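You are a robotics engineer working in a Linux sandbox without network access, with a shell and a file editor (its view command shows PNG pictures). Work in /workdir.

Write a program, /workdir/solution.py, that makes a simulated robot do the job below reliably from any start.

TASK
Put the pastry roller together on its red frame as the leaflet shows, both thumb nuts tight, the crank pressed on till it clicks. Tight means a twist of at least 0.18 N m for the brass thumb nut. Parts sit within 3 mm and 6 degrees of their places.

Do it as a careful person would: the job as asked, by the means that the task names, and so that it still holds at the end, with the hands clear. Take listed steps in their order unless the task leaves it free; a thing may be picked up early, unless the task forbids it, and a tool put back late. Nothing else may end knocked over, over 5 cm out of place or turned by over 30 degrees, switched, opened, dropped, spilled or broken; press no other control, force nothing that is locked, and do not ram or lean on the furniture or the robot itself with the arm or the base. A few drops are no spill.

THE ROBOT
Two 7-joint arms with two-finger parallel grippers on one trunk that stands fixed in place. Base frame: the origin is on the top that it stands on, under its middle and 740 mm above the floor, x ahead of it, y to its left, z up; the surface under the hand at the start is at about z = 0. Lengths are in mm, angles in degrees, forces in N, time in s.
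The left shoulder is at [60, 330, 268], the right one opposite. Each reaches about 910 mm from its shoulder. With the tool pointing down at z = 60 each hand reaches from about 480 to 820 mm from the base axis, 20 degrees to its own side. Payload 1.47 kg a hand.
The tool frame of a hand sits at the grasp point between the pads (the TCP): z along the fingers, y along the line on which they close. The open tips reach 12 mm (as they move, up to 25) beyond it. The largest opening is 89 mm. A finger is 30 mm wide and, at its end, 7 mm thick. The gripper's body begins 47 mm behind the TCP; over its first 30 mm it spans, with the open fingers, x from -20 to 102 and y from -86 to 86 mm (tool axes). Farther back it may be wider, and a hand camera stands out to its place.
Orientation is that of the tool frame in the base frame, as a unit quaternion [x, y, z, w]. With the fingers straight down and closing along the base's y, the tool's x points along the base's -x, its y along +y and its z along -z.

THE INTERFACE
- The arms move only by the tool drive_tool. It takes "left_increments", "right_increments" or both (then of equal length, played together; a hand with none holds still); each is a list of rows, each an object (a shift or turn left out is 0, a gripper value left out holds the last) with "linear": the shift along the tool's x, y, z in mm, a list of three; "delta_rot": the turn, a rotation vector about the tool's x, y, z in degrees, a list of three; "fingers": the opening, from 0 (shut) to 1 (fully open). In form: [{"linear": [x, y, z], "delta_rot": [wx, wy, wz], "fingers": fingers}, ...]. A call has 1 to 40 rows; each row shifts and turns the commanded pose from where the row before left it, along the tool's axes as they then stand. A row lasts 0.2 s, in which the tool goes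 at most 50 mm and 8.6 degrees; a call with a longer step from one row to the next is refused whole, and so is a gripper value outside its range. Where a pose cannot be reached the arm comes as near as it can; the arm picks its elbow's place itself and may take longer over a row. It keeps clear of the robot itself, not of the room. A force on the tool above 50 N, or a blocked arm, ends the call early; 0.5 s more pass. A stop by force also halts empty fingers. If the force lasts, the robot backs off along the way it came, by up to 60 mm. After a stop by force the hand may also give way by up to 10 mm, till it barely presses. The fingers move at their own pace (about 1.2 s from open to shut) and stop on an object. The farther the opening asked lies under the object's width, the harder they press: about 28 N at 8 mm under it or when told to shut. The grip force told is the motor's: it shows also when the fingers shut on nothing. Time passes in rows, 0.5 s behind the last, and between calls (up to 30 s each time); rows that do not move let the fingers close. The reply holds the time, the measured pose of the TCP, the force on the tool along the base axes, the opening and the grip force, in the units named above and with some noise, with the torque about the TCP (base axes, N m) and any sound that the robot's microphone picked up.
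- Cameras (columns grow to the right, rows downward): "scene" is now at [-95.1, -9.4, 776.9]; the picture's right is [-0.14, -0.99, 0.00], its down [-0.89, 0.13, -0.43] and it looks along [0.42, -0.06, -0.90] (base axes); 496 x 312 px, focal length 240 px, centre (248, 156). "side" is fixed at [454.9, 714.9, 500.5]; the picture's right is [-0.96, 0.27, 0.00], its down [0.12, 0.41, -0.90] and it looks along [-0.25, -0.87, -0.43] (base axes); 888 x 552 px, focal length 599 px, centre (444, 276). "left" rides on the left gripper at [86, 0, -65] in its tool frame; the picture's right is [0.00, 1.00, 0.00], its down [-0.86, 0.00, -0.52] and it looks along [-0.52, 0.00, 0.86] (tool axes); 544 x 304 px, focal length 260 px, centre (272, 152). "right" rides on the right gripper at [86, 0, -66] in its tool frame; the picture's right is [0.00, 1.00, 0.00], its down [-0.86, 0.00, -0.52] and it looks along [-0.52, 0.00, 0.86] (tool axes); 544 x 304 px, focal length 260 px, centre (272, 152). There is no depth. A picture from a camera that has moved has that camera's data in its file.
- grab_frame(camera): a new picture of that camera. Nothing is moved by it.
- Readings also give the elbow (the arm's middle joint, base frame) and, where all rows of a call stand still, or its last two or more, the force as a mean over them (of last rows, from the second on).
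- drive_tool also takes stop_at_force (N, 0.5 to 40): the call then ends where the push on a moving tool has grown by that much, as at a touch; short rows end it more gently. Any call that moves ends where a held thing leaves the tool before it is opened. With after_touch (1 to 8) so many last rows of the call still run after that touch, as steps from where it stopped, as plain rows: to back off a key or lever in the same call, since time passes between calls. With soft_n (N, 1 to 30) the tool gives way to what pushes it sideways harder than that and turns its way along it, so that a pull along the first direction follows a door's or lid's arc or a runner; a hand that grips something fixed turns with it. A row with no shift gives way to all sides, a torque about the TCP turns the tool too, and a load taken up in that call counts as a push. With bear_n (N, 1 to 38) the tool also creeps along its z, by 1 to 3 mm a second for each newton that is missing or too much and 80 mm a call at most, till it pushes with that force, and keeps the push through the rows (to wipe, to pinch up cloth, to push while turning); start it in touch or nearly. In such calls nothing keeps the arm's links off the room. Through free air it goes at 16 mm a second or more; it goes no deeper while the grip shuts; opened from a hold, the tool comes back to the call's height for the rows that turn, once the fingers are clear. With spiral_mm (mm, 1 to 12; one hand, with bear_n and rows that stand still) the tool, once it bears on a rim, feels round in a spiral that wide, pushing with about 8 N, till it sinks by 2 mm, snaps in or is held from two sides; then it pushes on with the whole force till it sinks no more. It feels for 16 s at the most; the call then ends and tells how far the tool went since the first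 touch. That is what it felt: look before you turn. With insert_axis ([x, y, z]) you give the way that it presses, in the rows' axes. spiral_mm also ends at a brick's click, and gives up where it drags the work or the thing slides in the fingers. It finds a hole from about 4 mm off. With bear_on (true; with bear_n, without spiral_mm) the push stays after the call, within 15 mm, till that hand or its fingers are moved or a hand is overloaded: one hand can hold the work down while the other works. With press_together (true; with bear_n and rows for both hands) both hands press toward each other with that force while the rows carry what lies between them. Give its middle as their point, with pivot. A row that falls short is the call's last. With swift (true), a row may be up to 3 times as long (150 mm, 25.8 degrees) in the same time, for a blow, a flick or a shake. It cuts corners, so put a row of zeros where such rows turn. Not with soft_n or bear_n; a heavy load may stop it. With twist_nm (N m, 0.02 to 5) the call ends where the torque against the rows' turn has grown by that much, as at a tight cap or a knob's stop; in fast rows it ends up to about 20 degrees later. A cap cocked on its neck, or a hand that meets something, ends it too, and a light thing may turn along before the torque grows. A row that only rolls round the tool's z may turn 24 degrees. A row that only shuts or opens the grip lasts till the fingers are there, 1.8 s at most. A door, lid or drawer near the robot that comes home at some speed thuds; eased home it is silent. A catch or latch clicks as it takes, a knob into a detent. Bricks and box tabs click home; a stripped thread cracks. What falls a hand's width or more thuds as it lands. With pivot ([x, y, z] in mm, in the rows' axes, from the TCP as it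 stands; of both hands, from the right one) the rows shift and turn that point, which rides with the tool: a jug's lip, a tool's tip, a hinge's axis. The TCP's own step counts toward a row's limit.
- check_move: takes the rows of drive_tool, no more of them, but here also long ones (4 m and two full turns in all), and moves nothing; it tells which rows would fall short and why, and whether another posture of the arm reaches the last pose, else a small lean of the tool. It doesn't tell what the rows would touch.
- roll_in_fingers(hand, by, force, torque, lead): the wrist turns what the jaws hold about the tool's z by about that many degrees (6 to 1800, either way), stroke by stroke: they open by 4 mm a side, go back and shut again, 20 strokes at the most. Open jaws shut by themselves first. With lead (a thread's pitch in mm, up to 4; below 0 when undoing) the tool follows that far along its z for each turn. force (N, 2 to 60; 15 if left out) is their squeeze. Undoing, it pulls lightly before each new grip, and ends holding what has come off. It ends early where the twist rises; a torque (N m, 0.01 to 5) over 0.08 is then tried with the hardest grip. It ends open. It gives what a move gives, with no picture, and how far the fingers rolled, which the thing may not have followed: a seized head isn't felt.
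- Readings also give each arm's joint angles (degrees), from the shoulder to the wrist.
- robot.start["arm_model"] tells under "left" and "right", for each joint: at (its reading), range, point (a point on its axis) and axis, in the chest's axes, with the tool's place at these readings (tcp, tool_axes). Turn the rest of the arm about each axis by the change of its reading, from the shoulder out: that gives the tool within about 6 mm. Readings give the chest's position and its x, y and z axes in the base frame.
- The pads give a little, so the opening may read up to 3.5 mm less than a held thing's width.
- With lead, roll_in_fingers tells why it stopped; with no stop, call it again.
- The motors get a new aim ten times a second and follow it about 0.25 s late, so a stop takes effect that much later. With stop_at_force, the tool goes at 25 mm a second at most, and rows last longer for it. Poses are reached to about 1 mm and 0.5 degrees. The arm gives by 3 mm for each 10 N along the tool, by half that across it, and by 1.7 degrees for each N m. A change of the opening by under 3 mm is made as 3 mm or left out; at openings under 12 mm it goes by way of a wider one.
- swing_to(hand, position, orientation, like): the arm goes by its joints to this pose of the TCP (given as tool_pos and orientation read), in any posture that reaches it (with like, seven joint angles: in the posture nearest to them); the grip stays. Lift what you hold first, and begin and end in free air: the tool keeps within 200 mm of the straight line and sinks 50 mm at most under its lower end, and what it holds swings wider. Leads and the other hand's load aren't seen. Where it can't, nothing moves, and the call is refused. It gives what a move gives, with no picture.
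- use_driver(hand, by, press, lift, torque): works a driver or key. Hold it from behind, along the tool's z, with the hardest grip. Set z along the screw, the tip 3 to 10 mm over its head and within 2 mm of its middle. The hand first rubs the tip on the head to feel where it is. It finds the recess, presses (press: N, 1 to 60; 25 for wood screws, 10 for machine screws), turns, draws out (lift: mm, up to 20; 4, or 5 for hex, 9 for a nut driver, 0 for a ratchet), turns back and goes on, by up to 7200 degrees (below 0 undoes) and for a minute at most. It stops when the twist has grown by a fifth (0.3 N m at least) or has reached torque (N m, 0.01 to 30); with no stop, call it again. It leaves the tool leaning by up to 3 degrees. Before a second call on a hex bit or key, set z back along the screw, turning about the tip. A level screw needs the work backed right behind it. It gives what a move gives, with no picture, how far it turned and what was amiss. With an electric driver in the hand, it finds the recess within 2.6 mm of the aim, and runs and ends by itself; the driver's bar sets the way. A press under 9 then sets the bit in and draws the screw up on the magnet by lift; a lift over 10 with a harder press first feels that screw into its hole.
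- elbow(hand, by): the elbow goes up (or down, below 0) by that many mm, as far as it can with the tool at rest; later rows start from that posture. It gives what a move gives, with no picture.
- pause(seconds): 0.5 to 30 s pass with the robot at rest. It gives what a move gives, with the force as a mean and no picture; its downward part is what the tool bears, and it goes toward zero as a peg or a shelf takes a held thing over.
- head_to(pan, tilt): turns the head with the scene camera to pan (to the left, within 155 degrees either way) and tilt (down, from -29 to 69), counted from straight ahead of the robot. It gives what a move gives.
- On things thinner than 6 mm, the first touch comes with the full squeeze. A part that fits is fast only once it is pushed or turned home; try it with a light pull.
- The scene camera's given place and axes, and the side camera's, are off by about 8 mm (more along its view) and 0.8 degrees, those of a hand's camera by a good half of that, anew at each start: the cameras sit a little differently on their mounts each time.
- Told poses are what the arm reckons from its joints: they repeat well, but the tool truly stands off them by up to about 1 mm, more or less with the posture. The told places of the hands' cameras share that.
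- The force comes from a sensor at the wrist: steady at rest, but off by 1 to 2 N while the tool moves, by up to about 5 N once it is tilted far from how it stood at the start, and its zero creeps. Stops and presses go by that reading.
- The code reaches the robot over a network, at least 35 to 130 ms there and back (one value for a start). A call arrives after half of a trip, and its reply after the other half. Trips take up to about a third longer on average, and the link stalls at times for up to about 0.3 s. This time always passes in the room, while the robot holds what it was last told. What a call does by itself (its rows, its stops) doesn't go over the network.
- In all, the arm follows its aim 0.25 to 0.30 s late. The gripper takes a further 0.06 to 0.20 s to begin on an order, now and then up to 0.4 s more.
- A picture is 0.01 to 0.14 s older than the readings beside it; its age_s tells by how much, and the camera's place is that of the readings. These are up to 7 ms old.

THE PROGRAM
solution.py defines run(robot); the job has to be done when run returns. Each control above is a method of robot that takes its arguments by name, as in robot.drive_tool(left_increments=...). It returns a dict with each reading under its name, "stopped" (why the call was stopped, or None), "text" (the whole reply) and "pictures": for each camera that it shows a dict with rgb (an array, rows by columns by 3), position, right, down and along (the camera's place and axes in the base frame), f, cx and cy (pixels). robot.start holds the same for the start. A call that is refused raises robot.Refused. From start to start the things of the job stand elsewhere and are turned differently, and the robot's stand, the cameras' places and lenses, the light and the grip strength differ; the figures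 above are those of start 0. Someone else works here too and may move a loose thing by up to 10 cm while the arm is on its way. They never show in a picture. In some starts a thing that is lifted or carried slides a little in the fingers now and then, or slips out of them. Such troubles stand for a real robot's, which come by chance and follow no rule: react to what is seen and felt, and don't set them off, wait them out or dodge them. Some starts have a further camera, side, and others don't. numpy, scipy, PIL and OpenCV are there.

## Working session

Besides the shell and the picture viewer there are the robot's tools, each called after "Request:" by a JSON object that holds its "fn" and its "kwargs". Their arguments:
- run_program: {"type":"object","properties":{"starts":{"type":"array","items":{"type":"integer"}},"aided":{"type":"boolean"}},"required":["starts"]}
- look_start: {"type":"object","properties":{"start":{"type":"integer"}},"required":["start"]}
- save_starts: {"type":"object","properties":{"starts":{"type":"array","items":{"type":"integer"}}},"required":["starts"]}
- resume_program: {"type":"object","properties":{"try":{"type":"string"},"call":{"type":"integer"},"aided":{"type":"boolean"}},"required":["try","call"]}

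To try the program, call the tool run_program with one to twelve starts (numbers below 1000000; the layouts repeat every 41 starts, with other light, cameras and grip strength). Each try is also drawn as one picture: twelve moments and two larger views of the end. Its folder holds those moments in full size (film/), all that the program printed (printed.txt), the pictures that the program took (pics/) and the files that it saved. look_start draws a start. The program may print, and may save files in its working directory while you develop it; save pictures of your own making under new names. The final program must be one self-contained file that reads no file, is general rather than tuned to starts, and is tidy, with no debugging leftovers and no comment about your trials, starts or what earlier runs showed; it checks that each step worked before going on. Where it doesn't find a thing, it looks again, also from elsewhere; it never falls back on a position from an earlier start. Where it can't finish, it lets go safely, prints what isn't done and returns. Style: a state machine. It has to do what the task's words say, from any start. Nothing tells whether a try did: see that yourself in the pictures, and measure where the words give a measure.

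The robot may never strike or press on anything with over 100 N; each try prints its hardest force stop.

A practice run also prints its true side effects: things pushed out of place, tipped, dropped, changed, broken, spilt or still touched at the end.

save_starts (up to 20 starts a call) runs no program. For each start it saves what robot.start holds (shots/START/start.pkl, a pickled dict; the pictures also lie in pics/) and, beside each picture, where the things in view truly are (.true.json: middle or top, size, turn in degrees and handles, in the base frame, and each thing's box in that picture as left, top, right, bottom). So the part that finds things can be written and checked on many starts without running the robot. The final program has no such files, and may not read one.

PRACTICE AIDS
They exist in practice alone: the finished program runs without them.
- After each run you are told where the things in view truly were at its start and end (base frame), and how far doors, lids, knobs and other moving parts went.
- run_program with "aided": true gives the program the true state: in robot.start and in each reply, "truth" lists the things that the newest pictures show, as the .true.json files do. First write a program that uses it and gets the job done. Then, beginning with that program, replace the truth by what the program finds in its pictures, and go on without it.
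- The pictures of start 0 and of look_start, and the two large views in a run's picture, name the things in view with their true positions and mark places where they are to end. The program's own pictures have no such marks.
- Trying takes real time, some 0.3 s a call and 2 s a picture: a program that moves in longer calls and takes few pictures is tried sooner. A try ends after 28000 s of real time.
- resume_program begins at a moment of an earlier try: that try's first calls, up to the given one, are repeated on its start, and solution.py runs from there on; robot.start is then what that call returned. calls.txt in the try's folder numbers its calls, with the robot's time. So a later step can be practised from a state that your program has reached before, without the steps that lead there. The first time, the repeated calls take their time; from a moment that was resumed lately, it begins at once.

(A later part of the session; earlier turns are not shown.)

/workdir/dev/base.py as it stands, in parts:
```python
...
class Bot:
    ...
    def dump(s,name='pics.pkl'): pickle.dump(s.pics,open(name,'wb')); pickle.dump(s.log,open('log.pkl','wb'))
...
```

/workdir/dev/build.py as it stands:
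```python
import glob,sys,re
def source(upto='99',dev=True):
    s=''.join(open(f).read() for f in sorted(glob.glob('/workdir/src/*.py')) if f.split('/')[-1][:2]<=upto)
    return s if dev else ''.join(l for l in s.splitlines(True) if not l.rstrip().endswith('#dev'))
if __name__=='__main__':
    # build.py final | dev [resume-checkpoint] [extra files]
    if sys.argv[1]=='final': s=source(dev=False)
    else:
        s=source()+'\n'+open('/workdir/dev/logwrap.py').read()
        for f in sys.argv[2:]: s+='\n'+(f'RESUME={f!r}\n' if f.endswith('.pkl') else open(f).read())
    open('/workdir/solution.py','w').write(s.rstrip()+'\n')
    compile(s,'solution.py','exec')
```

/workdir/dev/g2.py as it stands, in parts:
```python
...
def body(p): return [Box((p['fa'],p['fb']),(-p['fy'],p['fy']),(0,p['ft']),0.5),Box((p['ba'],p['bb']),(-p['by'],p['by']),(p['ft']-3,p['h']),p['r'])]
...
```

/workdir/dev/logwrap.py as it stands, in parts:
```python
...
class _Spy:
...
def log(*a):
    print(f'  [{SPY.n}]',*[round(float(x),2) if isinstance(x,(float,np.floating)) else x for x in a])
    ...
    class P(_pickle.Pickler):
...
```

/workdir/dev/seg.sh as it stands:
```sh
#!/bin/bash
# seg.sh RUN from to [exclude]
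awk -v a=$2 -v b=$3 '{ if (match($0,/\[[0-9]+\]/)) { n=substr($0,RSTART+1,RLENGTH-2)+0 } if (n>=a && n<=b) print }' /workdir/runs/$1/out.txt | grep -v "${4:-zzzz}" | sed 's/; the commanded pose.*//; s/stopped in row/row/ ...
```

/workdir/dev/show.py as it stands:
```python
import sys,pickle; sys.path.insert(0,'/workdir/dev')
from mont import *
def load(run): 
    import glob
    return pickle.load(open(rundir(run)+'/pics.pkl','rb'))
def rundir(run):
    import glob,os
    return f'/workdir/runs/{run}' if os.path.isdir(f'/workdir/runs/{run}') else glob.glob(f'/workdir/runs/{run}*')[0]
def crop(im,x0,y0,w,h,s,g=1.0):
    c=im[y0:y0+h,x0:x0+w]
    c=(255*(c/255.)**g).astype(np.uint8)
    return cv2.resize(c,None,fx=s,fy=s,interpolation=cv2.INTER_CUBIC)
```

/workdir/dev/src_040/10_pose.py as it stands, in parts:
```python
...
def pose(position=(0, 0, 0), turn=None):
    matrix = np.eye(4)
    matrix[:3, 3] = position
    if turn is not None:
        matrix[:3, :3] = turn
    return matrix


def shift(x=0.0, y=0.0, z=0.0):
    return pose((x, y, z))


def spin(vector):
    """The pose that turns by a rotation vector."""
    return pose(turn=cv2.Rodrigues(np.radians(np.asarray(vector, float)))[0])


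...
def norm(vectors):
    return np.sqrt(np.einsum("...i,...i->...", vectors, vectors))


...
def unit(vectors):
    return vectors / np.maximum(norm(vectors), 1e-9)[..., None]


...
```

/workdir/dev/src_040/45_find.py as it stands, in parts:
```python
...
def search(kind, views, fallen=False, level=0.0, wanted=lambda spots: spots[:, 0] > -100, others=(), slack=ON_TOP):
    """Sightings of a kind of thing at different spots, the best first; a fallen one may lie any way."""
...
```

```bash
cd /workdir; grep -n "chute" runs/040_start69/out.txt | head -30 | cut -c1-200; dev/seg.sh 040_start69 395 416 "load\|aside\|at grasp" 200;  dev/seg.sh 040_start69 598 625 "load\|aside\|at grasp" 200; cat dev/v.py; cat dev/lab.py
```

```text
25:  [46] sighting chute [546.52 342.42   8.99] [-0. -0.  1.] 0.51 0
26:  [46] sighting chute [ 183.2  -444.08    8.28] [ 0. -0.  1.] 0.5 0
30:  [46] sighting chute [ 104.43 -581.15    8.12] [-0. -0.  1.] 0.39 0
31:  [46] sighting chute [ 367.7  -384.15    9.16] [0. 0. 1.] 0.35 1
35:  [46] sighting chute [449.37 107.67   9.12] [-0. -0.  1.] 0.34 1
38:  [46] sighting chute [549.89 -50.34   8.92] [-0.  0.  1.] 0.33 0
42:  [46] sighting chute [ 551.58 -164.82    8.98] [-0. -0.  1.] 0.31 0
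45:  [46] sighting chute [ 554.97 -315.45    9.04] [ 0. -0.  1.] 0.29 0
50:  [46] sighting chute [636.87 261.84   8.93] [-0. -0.  1.] 0.27 0
57:  [46] sighting chute [568.54  39.3    8.93] [-0. -0.  1.] 0.21 0
58:  [46] sighting chute [  88.64 -326.31    8.95] [-0. -0.  1.] 0.19 0
65:  [46] sighting chute [ 628.85 -463.42    8.95] [-0.  0.  1.] 0.03 0
393:[399] t=917 == choose (chute)
394:  [399] try chute False left 19.61 [546.52 342.42   9.  ] [-0.  0. -1.] 0 [-55.   0.   0.]
397:[405] t=940 == shove (chute)
399:[407] t=945 == choose (chute)
400:[407] t=945 == find (chute)
403:  [415] sighting chute [599.23 162.99   8.96] [-0. -0. -1.] 0.51 0
404:  [415] sighting chute [717.98 328.51   9.03] [ 0. -0. -1.] 0.41 0
410:[415] t=954 == choose (chute)
411:  [415] try chute False left 32.33 [599.23 162.99   9.  ] [ 0. -0. -1.] 72.0 
413:[417] t=970 == approach (chute)
414:  [418] confirm chute [600.49 164.07   9.  ] [ 1.1   1.25  0.   -0.    0.    2.51] [0.   0.01 0.02 0.   1.   0.01 0.97]
415:[419] t=971 == choose (chute)
416:[419] t=971 == find (chute)
421:  [428] sighting chute [654.76  21.26   9.  ] [ 0. -0.  1.] 0.52 0
422:  [428] sighting chute [539.66 306.29  27.  ] [-1.  0. -0.] 0.49 1
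423:  [428] sighting chute [691.09 -68.5    8.99] [0. 0. 1.] 0.48 0
424:  [428] sighting chute [532.23 -26.94   9.01] [ 0. -0. -1.] 0.27 0
425:[428] t=986 == choose (chute)
 [395] TEXT right hand out of reach, approached as far as the arm can: row 1
 [396] TEXT fingers rolled: 674.0
 [396] TEXT strokes: 6
 [396] TEXT stopped: the twist at the wrist rose to the torque asked for
 [396] rolled [ 361.1 -230.5 179.1] [-0.4 0.4 0.8] [-0.07 -0.03 0.01] [ -0.6 -27.4 17.3 150. 10.5 57.8 66.7]
[396] t=914 == withdraw_from_part (right thumb nut)
[398] t=917 == inspect (right thumb nut)
 [399] on frame -1.11 [-0.3 0.49 -1.11 -0.3 -0.27 -0. ] [0.74 0.73 0.75 1. 0.88]
[399] t=917 == choose (chute)
 [399] try chute False left 19.61 [546.52 342.42 9. ] [-0. 0. -1.] 0 [-55. 0. 0.]
 [400] travel right [ 300. -700. 330.] 229
 [403] travel left [546.52 342.42 140.52] 330
[405] t=940 == shove (chute)
 [406] TEXT row 10 (left hand): touch
[407] t=945 == choose (chute)
[407] t=945 == find (chute)
 [408] travel left [534.72 342.42 216. ] 158
 [412] travel left [519.02 326.72 216. ] 216
 [415] sighting chute [599.23 162.99 8.96] [-0. -0. -1.] 0.51 0
 [415] sighting chute [717.98 328.51 9.03] [ 0. -0. -1.] 0.41 0
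 [415] stray pale [535. 310. 10.] 35
 [415] stray pale [535. 357.5 10. ] 20
 [415] stray pale [535. 400. 10.] 15
 [415] stray pale [565. 332.5 10. ] 37
 [415] stray pale [565. 385. 10.] 26
[415] t=954 == choose (chute)
 [415] try chute False left 32.33 [599.23 162.99 9. ] [ 0. -0. -1.] 72.0 
 [416] travel left [599.23 162.99 133.68] 216
 [598] travel left [ 429.99 -174.04 216. ] 216
 [601] sighting chute [ 755.66 -402.26 9. ] [-0. -0. -1.] 0.55 0
 [601] sighting chute [ 551. -163.01 8.88] [ 0. -0. 1.] 0.44 0
 [601] sighting chute [ 757.13 -463.6 9.03] [ 0. -0. -1.] 0.33 0
 [602] travel left [ 324.29 -159.6 271. ] 216
 [606] travel left [ 355.69 -159.6 271. ] 271
 [610] on frame 17.46 [-2.73 -0.92 12.46 -0.11 -1.33 -0.01] [0.38 0.55 0.4 0.87 0.03]
 [610] sighting chute [ 184.74 -441.92 8.77] [ 0. -0. 1.] 0.96 0
 [610] sighting chute [ 336.06 -152.46 117.65] [-1. 0.01 -0. ] 0.92 0
 [610] sighting chute [ 324.03 -153.78 139.42] [ 0.08 -0.01 -1. ] 0.63 0
 [610] sighting chute [ 355.46 -159.68 117.6 ] [-1. -0.01 -0.08] 0.63 0
 [610] sighting chute [ 550.06 -278.66 8.97] [-0. -0. -1.] 0.44 0
 [610] sighting chute [ 200.46 -415.9 26.99] [-1. 0. 0.] 0.42 0
 [610] sighting chute [ 499.43 -252.68 56.03] [0. 1. 0.] 0.34 0
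 [610] sighting chute [551.27 4.53 8.97] [0. 0. 1.] 0.3 0
 [610] sighting chute [ 280.94 -148.06 8.99] [-0. -0. -1.] 0.0 0
 [610] sighting chute [ 403.55 -185.22 9.03] [ 0. -0. -1.] 0.0 0
[610] t=1440 == choose (chute)
 [610] try chute True right 9.14 [ 184.74 -441.92 9. ] [ 0. 0. -1.] 21.5 
 [613] travel right [ 226.03 -477.11 135.22] 331
[614] t=1478 == approach (chute)
 [615] confirm chute [ 182.64 -441.14 7.32] [-2.16 0.52 -1.15 -0. -0. 0.18] [0.76 0.76 0.7 0.9 1. 0.99 1. ]
 [617] confirm chute [ 183.07 -440.49 7.59] [ 0.48 0.78 -1.29 -0. 0. 0.1 ] [0.96 0.96 0.82 0.74 0.98 0.99 1. ]
[619] t=1483 == grasp (chute)
 [622] gripped 4.0 [-0.2 0. 0.6] [ 1.98 -1.2 -0.13 -0. 0. 0.76] [0.64 0.76 0.76]
[625] t=1489 == offer (chute)
import sys; sys.path.insert(0,'/workdir/dev')
from show import *
run=sys.argv[1]; P=load(run)
sel=range(len(P)) if len(sys.argv)<3 or sys.argv[2]=='all' else [k for k in range(len(P)) if P[k][0] in eval(sys.argv[2])]
cols=int(sys.argv[3]) if len(sys.argv)>3 else 3
sc=float(sys.argv[4]) if len(sys.argv)>4 else 1.0
save('/workdir/pics/a.png',mont([P[k][2]['rgb'] for k in sel],cols,[f'{P[k][0]} {P[k][1]}' for k in sel],sc))
import sys,time; sys.path.insert(0,'/workdir/dev')
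from show import *
import build
exec(compile(build.source('89')+open('/workdir/dev/logwrap.py').read(),'SRC','exec'))
np.set_printoptions(precision=2,suppress=True,linewidth=170)
def views_of(run,cams=None):
    cams=cams or {'left':Camera(),'right':Camera()}; out=[]
    for n,h,p,rd in load(run):
        tool=pose(rd[h+'_tool_pos'],Rotation.from_quat(rd[h+'_orientation']).as_matrix())
        v=View(p,cams[h],tool,rd[h+'_grip_width']); v.n=n; v.hand=h; out.append(v)
    return out,cams
def classmap(v):
    im=np.zeros(v.size+(3,),np.uint8)+np.uint8((255,0,255))
    for k,c in dict(wood=(150,110,70),red=(255,0,0),blue=(0,0,255),dark=(0,0,0),pale=(230,230,230),gold=(255,255,0)).items(): im[v.colours[k]]=c
    f=v.fingers(1)&~v.fingers(-1); im[f]=(0,255,0)
    return im
def overlay(fit,size=420,pad=14):
    ims=[]
    for e in fit.edges:
        if len(e.pixels)<5: continue
        lo=np.maximum(e.pixels.min(0)-pad,0).astype(int); hi=(e.pixels.max(0)+pad).astype(int); sc=size/max(hi-lo)
        im=cv2.resize(e.view.rgb[lo[1]:hi[1],lo[0]:hi[0]],None,fx=sc,fy=sc,interpolation=cv2.INTER_CUBIC)
        for p,o,d,c in zip(e.pixels,e.outline,e.offsets,e.contrast):
            good=abs(d)<0.9 and c>0.3
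            cv2.circle(im,tuple(np.round(((p-lo+.5)*sc-.5)*16).astype(int)),18,((0,255,0) if o else (0,255,255)) if good else (255,0,255),-1,cv2.LINE_AA,4)
        ims.append(im)
    return ims
```

View /workdir/runs/040_start69/film.png

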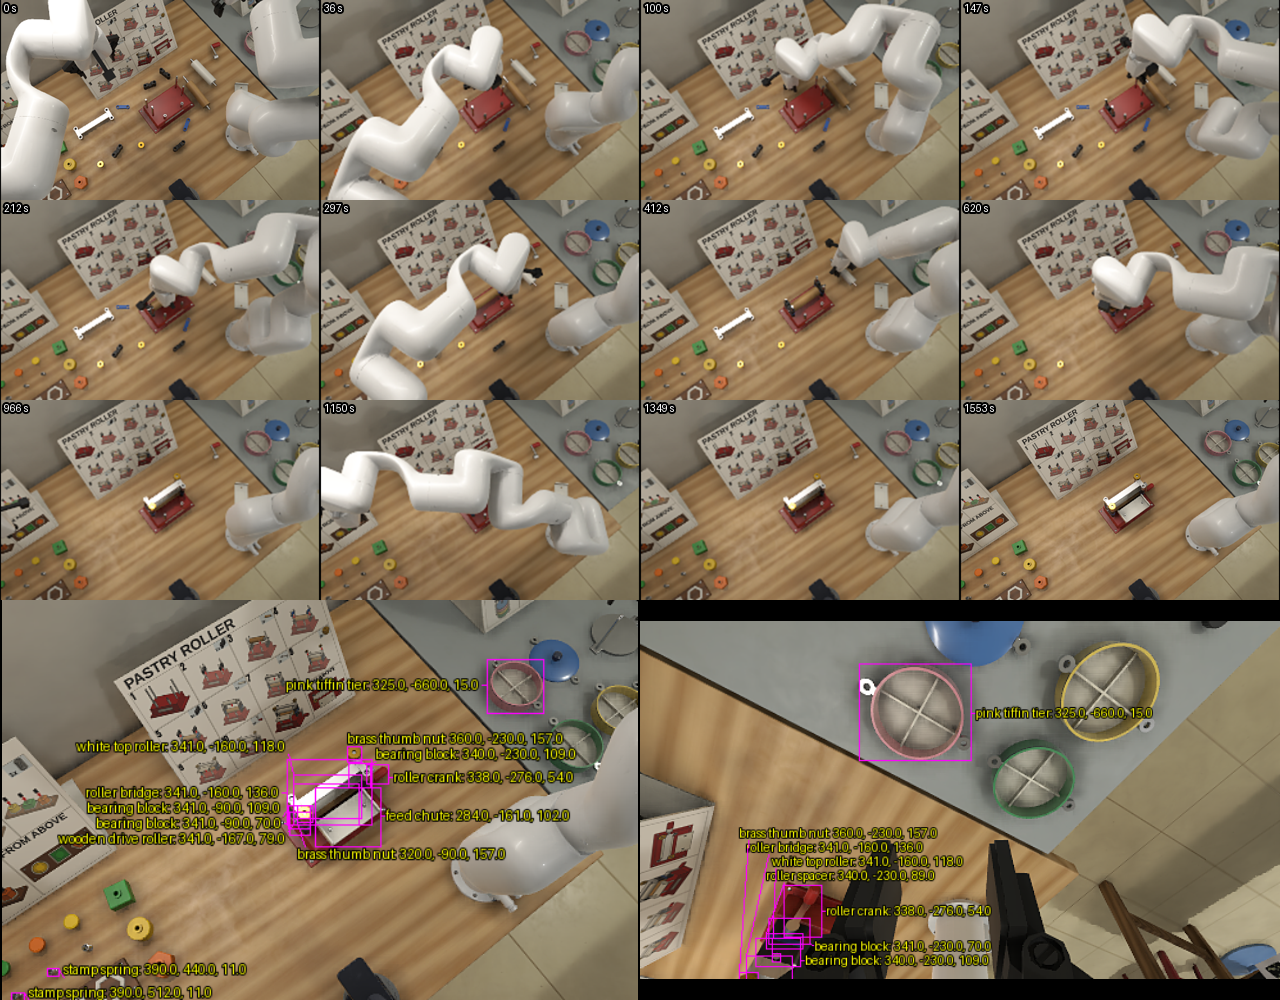

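```bash
cd /workdir; grep -n "def hand_shape" -B22 -A22 src/30_things.py; dev/seg.sh 040_start67 398 440 "confirm\|load\|aside\|at grasp\|sighting\|review" 160; grep -h "robot's body" runs/03[1-9]*/out.txt runs/040*/out.txt | wc -l;  grep -l "robot's body" runs/03[1-9]*/out.txt runs/040*/out.txt; grep -h " feel " runs/03[5-9]*/out.txt runs/040*/out.txt | awk '{print}' | sed 's/stopped in row 8//' | grep -E "\-(6|7|8)[0-9]\.[0-9] ?\]" | cut -c1-150 | head -40
```

```text
74-                 [Bore((0, 0, NUT_HEIGHT), Z, 4)])
75-
76-
77-def crank_shape():
78-    return Shape([lying(0, (-18, 0), 0, 9.8), Box((0, 58), (-18, -12), (-5.5, 5.5)),
79-                  lying(CRANK_THROW, (-52, -18), 0, 9.8), lying(CRANK_THROW, (-56, -51), 0, 7)],
80-                 [Bore((0, 0, 0), Y, 3.6)])
81-
82-
83-def tip_reach(opening):
84-    """How far the finger tips stand beyond the TCP."""
85-    return math.sqrt(59.0 ** 2 - (opening / 2 - 7.5) ** 2) - 34.0
86-
87-
88-def finger_solids(opening):
89-    gap, tip = opening / 2, tip_reach(opening)
90-    steps = ((7.5, 0, 17), (11.5, 17, 38), (17, 38, 50), (30, 50, 58), (58 - 0.37 * gap, 58, 110))
91-    return [Box((-15, 15), sorted((side * gap, side * (gap + thickness))), (tip - back, tip - front))
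92-            for side in (-1, 1) for thickness, front, back in steps]
93-
94-
95-@functools.cache
96:def hand_shape(opening):
97-    """The gripper with its camera, and the room that they sweep as they back off."""
98-    return Shape(finger_solids(opening) + [
99-        Box((-21, 21), (-50, 50), (-77, -47)), Box((-38, 38), (-53, 53), (-160, -77)),
100-        Box((-62, -35), (-19, 19), (-200, -77)), Box((68, 104), (-17, 17), (-200, -48)),
101-        Box((30, 80), (-9, 9), (-200, -70)), upright(0, 0, (-290, -160), 46)])
102-
103-
104-REVERSED = spin(Z * 180)
105-
106-
107-class Kind:
108-    """A kind of thing.
109-
110-    It is told by its marks: a colour for all of it, or colours with the pieces that have them.  Its
111-    rests are the ways it lies steadily on a top, the right way up first; its stances also include
112-    the shaky ones.  Its twins are the turns after which it looks the same.  A pinch is a point in
113-    it and the line on which the jaws close.
114-    """
115-
116-    def __init__(self, name, shape, marks, pinches=(), toppled=(), shaky=(), twins=(REVERSED,), inner=0.2):
117-        self.name, self.shape, self.pinches = name, shape, pinches
118-        self.marks = [(marks, shape)] if isinstance(marks, str) else marks
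 [398] travel right [ 226.98 -304.18 216. ] 216
 [401] stray dark [ 225.91 -321.77 10. ] 31
 [401] try upper right bearing block False right 13.56 [ 225.91 -321.77 10. ] [-0.3 0.46 -0.84] 0 [ 57.5 -99.59 0. ]
 [402] travel right [ 244.13 -346.42 127.88] 216
 [406] TEXT right hand out of reach, approached as far as the arm can: row 1
[406] t=640 == shove (upper right bearing block)
 [407] TEXT row 21 (right hand): touch
[408] t=646 == choose (upper right bearing block)
[408] t=646 == find (upper right bearing block)
 [409] travel right [ 270.36 -371.56 216. ] 130
 [413] travel right [ 254.66 -387.26 216. ] 216
 [416] stray dark [ 220. -310. 10.] 9
 [416] try upper right bearing block False right 18.36 [ 220. -310. 10.] [ 0.07 -0.54 -0.84] 0 [ 0. 175. 0.]
 [417] check: right hand would fall short: row 25 (row 25: the arm would meet the robot's body; short by 4.0 mm and 0.0 degrees; no clear posture reaches the la
 [418] check: right hand would fall short: row 26 (row 26: the arm would meet the robot's body; short by 6.0 mm and 0.0 degrees; no clear posture reaches the la
 [419] check: right hand would fall short: row 28 (row 28: the arm would meet the robot's body; short by 6.0 mm and 0.0 degrees; no clear posture reaches the la
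 [420] check: right hand would fall short: row 28 (row 28: the arm would meet the robot's body; short by 6.0 mm and 0.0 degrees; no clear posture reaches the la
 [421] check: right hand would fall short: row 29 (row 29: the arm would meet the robot's body; short by 4.0 mm and 0.0 degrees; no clear posture reaches the la
 [422] check: right hand would fall short: row 29 (row 29: the arm would meet the robot's body; short by 4.0 mm and 0.0 degrees; no clear posture reaches the la
 [422] travel right [ 211.3 -260. 127.88] None
 [422] try upper right bearing block False right 19.62 [ 220. -310. 10.] [-0.07 0.54 -0.84] 0 [11.65 43.47 0. ]
 [423] check: right hand would fall short: row 17 (row 17: the arm would meet the robot's body; short by 19.0 mm and 0.0 degrees; no clear posture reaches the l
 [424] check: right hand would fall short: row 17 (row 17: the arm would meet the robot's body; short by 19.0 mm and 0.0 degrees; no clear posture reaches the l
 [425] check: right hand would fall short: row 17 (row 17: the arm would meet the robot's body; short by 18.0 mm and 0.0 degrees; no clear posture reaches the l
 [426] check: right hand would fall short: row 17 (row 17: the arm would meet the robot's body; short by 18.0 mm and 0.0 degrees; no clear posture reaches the l
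 [427] check: right hand would fall short: row 17 (row 17: the arm would meet the robot's body; short by 18.0 mm and 0.0 degrees; no clear posture reaches the l
 [428] check: right hand would fall short: row 17 (row 17: the arm would meet the robot's body; short by 19.0 mm and 0.0 degrees; no clear posture reaches the l
 [428] travel right [ 223.52 -399.32 118.88] None
 [428] try upper right bearing block False right 20.29 [ 220. -310. 10.] [ 0.07 -0.54 -0.84] 0 [-47.88 178.7 0. ]
 [429] check: right hand would fall short: row 27 (row 27: the arm would meet the robot's body; short by 35.0 mm and 0.0 degrees; no clear posture reaches the l
 [430] check: right hand would fall short: row 27 (row 27: the arm would meet the robot's body; short by 35.0 mm and 0.0 degrees; no clear posture reaches the l
 [431] check: right hand would fall short: row 29 (row 29: the arm would meet the robot's body; short by 35.0 mm and 0.0 degrees; no clear posture reaches the l
 [432] check: right hand would fall short: row 29 (row 29: the arm would meet the robot's body; short by 36.0 mm and 0.0 degrees; no clear posture reaches the l
 [433] check: right hand would fall short: row 18 (row 18: the arm would meet the robot's body; short by 35.0 mm and 0.0 degrees; no clear posture reaches the l
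 [434] check: right hand would fall short: row 18 (row 18: the arm would meet the robot's body; short by 35.0 mm and 0.0 degrees; no clear posture reaches the l
 [434] travel right [ 217.51 -263.18 127.88] None
 [434] try upper right bearing block False right 22.36 [ 220. -310. 10.] [-0.07 0.54 -0.84] 0 [ -0. -145. 0.]
 [435] check: right hand would fall short: row 15 (row 15: the arm would meet the robot's body; short by 48.0 mm and 0.0 degrees; no clear posture reaches the l
 [436] check: right hand would fall short: row 15 (row 15: the arm would meet the robot's body; short by 48.0 mm and 0.0 degrees; no clear posture reaches the l
 [437] check: right hand would fall short: row 15 (row 15: the arm would meet the robot's body; short by 47.0 mm and 0.0 degrees; no clear posture reaches the l
 [438] check: right hand would fall short: row 15 (row 15: the arm would meet the robot's body; short by 48.0 mm and 0.0 degrees; no clear posture reaches the l
 [439] check: right hand would fall short: row 15 (row 15: the arm would meet the robot's body; short by 48.0 mm and 0.0 degrees; no clear posture reaches the l
 [440] check: right hand would fall short: row 15 (row 15: the arm would meet the robot's body; short by 48.0 mm and 0.0 degrees; no clear posture reaches the l
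 [440] travel right [ 228.7 -360. 127.88] None
 [440] try upper right bearing block False right 22.46 [ 220. -310. 10.] [ 0.07 -0.54 -0.84] 0 [-97.5 168.87 0. ]
147
runs/031_start26/out.txt
runs/032_start37/out.txt
runs/032_start60/out.txt
runs/032_start68/out.txt
runs/038_start109/out.txt
runs/039_start150/out.txt
runs/039_start55/out.txt
runs/040_start65/out.txt
runs/040_start67/out.txt
  [65] feel 17.44 [ -0.9  -0.5 -75.3] None
  [70] feel 25.46 [ -0.6  -1.4 -80.2] None
  [67] feel 17.06 [ -0.8  -0.9 -71.2] None
  [97] feel 29.64 [ -1.   -0.7 -75.4] None
  [223] feel 9.61 [ -0.2  -0.5 -65.1]  (right hand): it sank and bears again, or is held from two sides; the commanded pose is now the measured one
  [165] feel 10.2 [ -0.9   2.  -64.7] None
  [97] feel 17.72 [ -0.4   1.1 -69.3] None
  [179] feel 10.84 [ -1.1   1.  -63.8]  (left hand): it sank and bears again, or is held from two sides; the commanded pose is now the measured one
  [205] feel 11.74 [ -0.8   0.7 -63.5]  (left hand): it sank and bears again, or is held from two sides; the commanded pose is now the measured one
  [266] feel 0.17 [ -0.4   0.9 -66.1]  (right hand): it sank and bears again, or is held from two sides; the commanded pose is now the measured one
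  [66] feel 18.23 [ -1.3  -1.  -70.2] None
  [185] feel 10.04 [ -1.    0.  -65.2] None
  [240] feel 0.03 [ -0.8  -0.5 -66.2]  (right hand): it sank and bears again, or is held from two sides; the commanded pose is now the measured one
  [238] feel 9.66 [ -0.8   0.1 -65.8]  (right hand): it sank and bears again, or is held from two sides; the commanded pose is now the measured one
  [293] feel -0.13 [ -1.2   0.6 -66.7] None
  [95] feel 18.68 [ -0.1  -0.4 -72.9] None
  [70] feel 18.8 [ -0.7  -1.1 -69.4] None
  [216] feel 11.59 [ -1.5  -0.3 -63.5] None
  [65] feel 16.93 [ -1.   -0.9 -71.4] None
  [97] feel 17.72 [ -1.   -0.8 -73.7] None
  [225] feel 10.39 [ -0.7   0.9 -64.2]  (left hand): it sank and bears again, or is held from two sides; the commanded pose is now the measured one
  [435] feel 0.12 [  0.1   0.7 -66.8]  (left hand): it sank and bears again, or is held from two sides; the commanded pose is now the measured one
  [192] feel 9.87 [ -0.9   0.8 -65.8] None
  [97] feel 17.19 [ -1.5  -0.3 -75.1]  (right hand): the force on the tool passed its limit at 50 N (the readings are from after the stop); the comman
  [65] feel 17.93 [ -0.5  -0.6 -71.3] None
  [98] feel 30.97 [ -1.1   0.1 -74.4] None
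  [163] feel 10.05 [  0.   -0.5 -64.9]  (right hand): it sank and bears again, or is held from two sides; the commanded pose is now the measured one
  [68] feel 25.29 [ -0.1  -0.4 -79.3] None
  [97] feel 32.79 [ -1.   -0.5 -72.8] None
  [281] feel -0.15 [ -0.7   0.  -66.5] None
  [120] feel 30.89 [ -0.9   0.  -74.6] None
  [186] feel 10.19 [ -0.7   0.  -65.2]  (right hand): it sank and bears again, or is held from two sides; the commanded pose is now the measured one
  [213] feel 9.43 [ -0.9  -0.4 -65.6] None
  [68] feel 25.49 [  0.4  -1.1 -79.3] None
  [98] feel 34.87 [ -1.   -1.6 -70.5] None
  [195] feel 9.85 [  2.2   1.  -64.8] None
  [67] feel 17.01 [ -0.4  -1.  -71.7] None
```

```bash
cd /workdir; python3 - <<'E'
import pickle,glob,re
L=pickle.load(open('runs/040_start57/log.pkl','rb'))
for c in L[95:98]: print(c[0],c[1],{k:v for k,v in c[2].items() if 'incr' not in k},'\n'.join(l for l in c[3]['text'].split('\n') if not l.startswith(('left','truth','chest','head')))[:1500],'\n')
for f in sorted(glob.glob('runs/0[34][90]*/log.pkl')):
    L=pickle.load(open(f,'rb'))
    for i,c in enumerate(L):
        if 'spiral_mm' in c[2]:
            h='left' if 'left_increments' in c[2] else 'right'
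            p=[x for x in L[:i] if 'clock' in x[3] and h+'_tool_pos' in x[3]][-1]
            dz=c[3][h+'_tool_pos'][2]-p[3][h+'_tool_pos'][2]
            if dz<-50: print(f[5:16],c[0],round(dz),'dt',round(c[3]['clock']-p[3]['clock'],1),c[3][h+'_contact_force'],[l for l in c[3]['text'].split('\n') if 'hardest' in l])
E
```

```text
96 drive_tool {'stop_at_force': 6} clock: 164.0
right_tool_pos: [341.0, -129.1, 190.2]
right_orientation: [1.0, 0.004, 0.0, -0.002]
right_contact_force: [0.2, 0.1, -0.2]
right_ft_torque: [-0.03, 0.04, -0.01]
right_grip_width: 14.0
right_grip_force: 28.1
right_joint angles: [19.0, -22.7, 15.6, 145.0, 7.3, 57.0, 28.9]
right_elbow: [-6.9, -337.9, 558.0]
right joints allow a turn about the tool's z of: [190.0, -260.0]
stopped in row 12 (right hand): the force on the tool changed by as much as was asked; the commanded pose now lies on the row's line, as far along as the tool got 

97 drive_tool {'bear_n': 5, 'insert_axis': [-1.599043003010375e-05, 0.003999914441906681, 0.9999920001823831], 'spiral_mm': 4} clock: 186.9
right_tool_pos: [339.5, -129.4, 115.1]
right_orientation: [1.0, 0.003, 0.013, -0.009]
right_contact_force: [1.1, 0.5, 0.5]
right_mean force: [-0.1, 0.67, 3.01]
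right_ft_torque: [-0.03, 0.0, 0.01]
right_grip_width: 14.0
right_grip_force: 28.2
right_joint angles: [18.7, -15.6, 17.6, 153.4, 7.2, 40.0, 29.9]
right_elbow: [26.1, -324.8, 564.0]
right joints allow a turn about the tool's z of: [180.0, -220.0]
the right tool went since the first touch: [-1.3, -0.3, -0.4]
stops so far: 1, the hardest at 50 N
stopped in row 8 (right hand): the force on the tool passed its limit at 50 N (the readings are from after the stop); the commanded pose is now the measured one 

98 drive_tool {} clock: 188.0
right_tool_pos: [339.4, -129.5, 115.1]
right_orientation: [1.0, 0.003, 0.013, -0.009]
right_contact_force: [0.2, 0.1, 0.5]
right_mean force: [0.48, 0.14, 0.55]
right_ft_torque: [-0.02, 0.02, 0.0]
right_grip_width: 21.2
right_grip_force: 0.1
right_joint angles: [18.7, -15.6, 17.6, 153.3, 7.2, 40.0, 29.9]
right_elbow: [26.1, -324.8, 564.0]
right joints allow a turn about the tool's z of: [180.0, -220.0]
stops so far: 1, the hardest at 50 N 

039_start11 201 -53 dt 6.9 [-0.4, 0.7, 1.0] []
039_start41 193 -51 dt 14.6 [-0.4, -0.3, 1.0] []
039_start44 188 -52 dt 7.1 [-0.4, -0.4, 0.7] []
039_start44 238 -66 dt 9.0 [-0.1, 0.1, 0.6] []
039_start44 293 -67 dt 8.5 [0.5, 0.5, 3.6] []
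039_start45 95 -73 dt 12.6 [-3.6, 0.3, 1.0] []
039_start45 191 -51 dt 22.0 [3.0, -7.8, 5.1] []
039_start46 70 -69 dt 24.0 [9.7, 0.9, 2.9] []
039_start46 216 -64 dt 9.0 [0.7, -0.2, 4.6] []
039_start48 65 -71 dt 23.9 [2.7, 3.5, 0.8] []
039_start48 167 -52 dt 24.5 [7.4, -9.5, 3.2] []
039_start50 97 -74 dt 24.5 [4.0, 4.8, 3.8] []
039_start52 160 -51 dt 22.0 [-0.8, 0.7, 4.3] []
039_start55 225 -64 dt 8.7 [-0.1, 0.5, 0.6] []
039_start55 435 -67 dt 8.5 [-0.6, 0.6, 0.7] []
040_start56 192 -66 dt 9.0 [-1.6, 0.8, 5.3] []
040_start56 251 -66 dt 13.9 [-0.1, -1.1, 0.5] []
040_start57 97 -75 dt 22.9 [1.1, 0.5, 0.5] ['stops so far: 1, the hardest at 50 N']
040_start57 175 -51 dt 10.3 [0.2, 0.3, 0.9] ['stops so far: 1, the hardest at 50 N']
040_start58 65 -71 dt 8.6 [-1.1, 0.1, 4.7] []
040_start61 98 -74 dt 8.6 [-0.6, 0.2, -0.5] []
040_start61 163 -65 dt 8.9 [-0.4, 0.3, 0.7] []
040_start64 68 -79 dt 9.8 [0.1, -0.1, -0.3] []
040_start64 97 -73 dt 8.6 [-0.2, 0.1, 0.1] []
040_start64 281 -66 dt 8.6 [-0.1, 1.0, 4.2] []
040_start65 173 -73 dt 8.6 [-0.4, 0.1, 0.1] []
040_start67 120 -75 dt 8.6 [-0.1, -0.2, -0.6] []
040_start67 186 -65 dt 8.8 [-0.3, 0.0, -0.2] []
040_start67 213 -66 dt 8.5 [0.9, 0.6, 3.5] []
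040_start70 68 -79 dt 10.9 [0.3, -0.1, 0.2] []
040_start70 98 -70 dt 8.7 [0.4, -0.3, 0.1] []
040_start70 195 -65 dt 9.6 [-0.4, -0.1, 7.5] []
040_start70 222 -50 dt 7.1 [0.1, 0.2, 1.2] []
040_start72 67 -72 dt 8.4 [-1.2, -1.9, 3.9] []
040_start72 193 -65 dt 12.6 [0.0, 2.6, 4.7] []
```

```bash
cd /workdir; dev/seg.sh 040_start67 440 520 "confirm\|load\|aside\|at grasp\|sighting\|review\|check:" 160 | head -70
cat > dev/body.py <<'E'
exec(open('/workdir/dev/lab.py').read())
import glob,re
# boundary poses where the robot refused for its own body / the other arm, and poses that were reached
out=[]
for f in sorted(glob.glob('/workdir/runs/0[234]*/log.pkl')):
    try: L=pickle.load(open(f,'rb'))
    except Exception: continue
    last=None
    for n,name,kw,rd,_ in L:
        if name in('check_move','drive_tool') and last:
            h='left' if 'left_increments' in kw else 'right'; o='right' if h=='left' else 'left'
            at=pose(last[h+'_tool_pos'],Rotation.from_quat(last[h+'_orientation']).as_matrix()); P=[at]
            for r in kw[h+'_increments']:
                at=at@pose(r.get('linear',(0,0,0)),spin(np.array(r.get('delta_rot',(0,0,0.)),float))[:3,:3]); P.append(at)
            m=re.search(r"row (\d+): the arm would meet (the robot's body|the other arm); short by ([\d.]+) mm",rd['text'])
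            if m:
                k=int(m.group(1)); s=float(m.group(3)); d=P[k][:3,3]-P[k-1][:3,3]
                if name=='check_move': b=shift(*-unit(d)*min(s,norm(d)))@P[k]; J=None
                else: b=pose(rd[h+'_tool_pos'],Rotation.from_quat(rd[h+'_orientation']).as_matrix()); J=rd[h+'_joint angles']
                out.append((f[14:26],n,name,h,m.group(2),b,J,s,last[o+'_joint angles'],P[k]))
            elif name=='drive_tool' and 'out of reach' not in rd['text']:
                out.append((f[14:26],n,name,h,'ok',pose(rd[h+'_tool_pos'],Rotation.from_quat(rd[h+'_orientation']).as_matrix()),rd[h+'_joint angles'],0,last[o+'_joint angles'],None))
        if 'left_tool_pos' in rd: last=rd
pickle.dump(out,open('/workdir/pics/body.pkl','wb'))
import collections; print(collections.Counter((r[2],r[4]) for r in out))
E
python3 dev/body.py
```

```text
 [440] travel right [ 228.7 -360. 127.88] None
 [440] try upper right bearing block False right 22.46 [ 220. -310. 10.] [ 0.07 -0.54 -0.84] 0 [-97.5 168.87 0. ]
 [446] travel right [ 227.3 -267.71 118.88] None
 [446] try upper right bearing block False right 24.51 [ 220. -310. 10.] [-0.07 0.54 -0.84] 0 [-11.65 -43.47 0. ]
 [452] travel right [ 236.98 -349.09 118.88] None
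 [452] try upper right bearing block False right 25.53 [ 220. -310. 10.] [ 0.07 -0.54 -0.84] 0 [-11.65 -43.47 0. ]
 [453] travel right [ 216.48 -220.68 118.88] 216
[455] t=688 == shove (upper right bearing block)
 [457] TEXT right hand out of reach, approached as far as the arm can: row 9 (row 9: the arm would meet the robot's body; short by 3.0 mm and 0.0 degrees)
[459] t=698 == choose (upper right bearing block)
[459] t=698 == find (upper right bearing block)
 [460] travel right [ 229.88 -331.73 216. ] 130
 [464] travel right [ 214.18 -347.43 216. ] 216
 [467] TEXT right hand out of reach, approached as far as the arm can: row 1
[468] t=710 == choose (upper right bearing block)
 [468] try upper right bearing block False right 18.17 [ 220.11 -344.57 15. ] [ 0.07 0.61 -0.79] 64.5 
 [469] travel right [ 212.81 -411.74 111.22] 216
 [471] TEXT right hand out of reach, approached as far as the arm can: row 1
[471] t=719 == approach (upper right bearing block)
[476] t=725 == grasp (upper right bearing block)
 [479] gripped 54.9 [ 0.4 -0.3 0.6] [-0.13 0.12 -0.14 -0. 0. -0.47] [0.71 0.41 0.58]
[482] t=730 == set_down (upper right bearing block)
 [483] travel right [201.33 -87.31 94.04] 225
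 [488] TEXT row 10 (right hand): touch
 [488] set down [ 0.57 0.61 -0.14] [ 0.9 -0.4 -0.9]
[491] t=746 == choose (upper right bearing block)
 [491] try upper right bearing block True right 1.32 [200. -90. 15.] [ 0. -0. -1.] 32 
 [492] travel right [200. -90. 148.] 130
[494] t=752 == approach (upper right bearing block)
[499] t=757 == grasp (upper right bearing block)
 [502] gripped 13.9 [ 0.1 -0.3 -0.4] [ 0.46 0. -0.02 -0. -0. -0.3 ] [0.72 0.37 0.38]
[505] t=762 == offer (upper right bearing block)
 [506] travel right [ 340.51 -329.89 250.02] 225
 [511] target [ 0.14 -0.02 0.26 0. -0. 0.03] [0.75 0.49]
 [512] aim [-0.55 0.61 -0.08] [-0.03 0.03 0.11]
 [513] aim [ 0.15 -0.19 0.12] [-0.03 0.03 0.11]
[513] t=775 == lower (upper right bearing block)
 [514] sink 46.12 [-0.15 -0.19] [ 0.1 0.1 -0.2] [-0.03 0.04 -0.01] True
 [515] sink 4.72 [ 0.05 -0.39] [ 0.2 -0.2 -0.5] [0.02 0.06 0. ] True
 [516] sink 0.12 [ 0.45 -0.29] [-0.6 0. 2.4] [ 0. 0.18 -0.01] True
[518] t=785 == withdraw_from_part (upper right bearing block)
[520] t=787 == inspect (upper right bearing block)
Counter({('drive_tool', 'ok'): 31376, ('check_move', 'the other arm'): 465, ('check_move', "the robot's body"): 143, ('drive_tool', 'the other arm'): 76, ('drive_tool', "the robot's body"): 7})
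```

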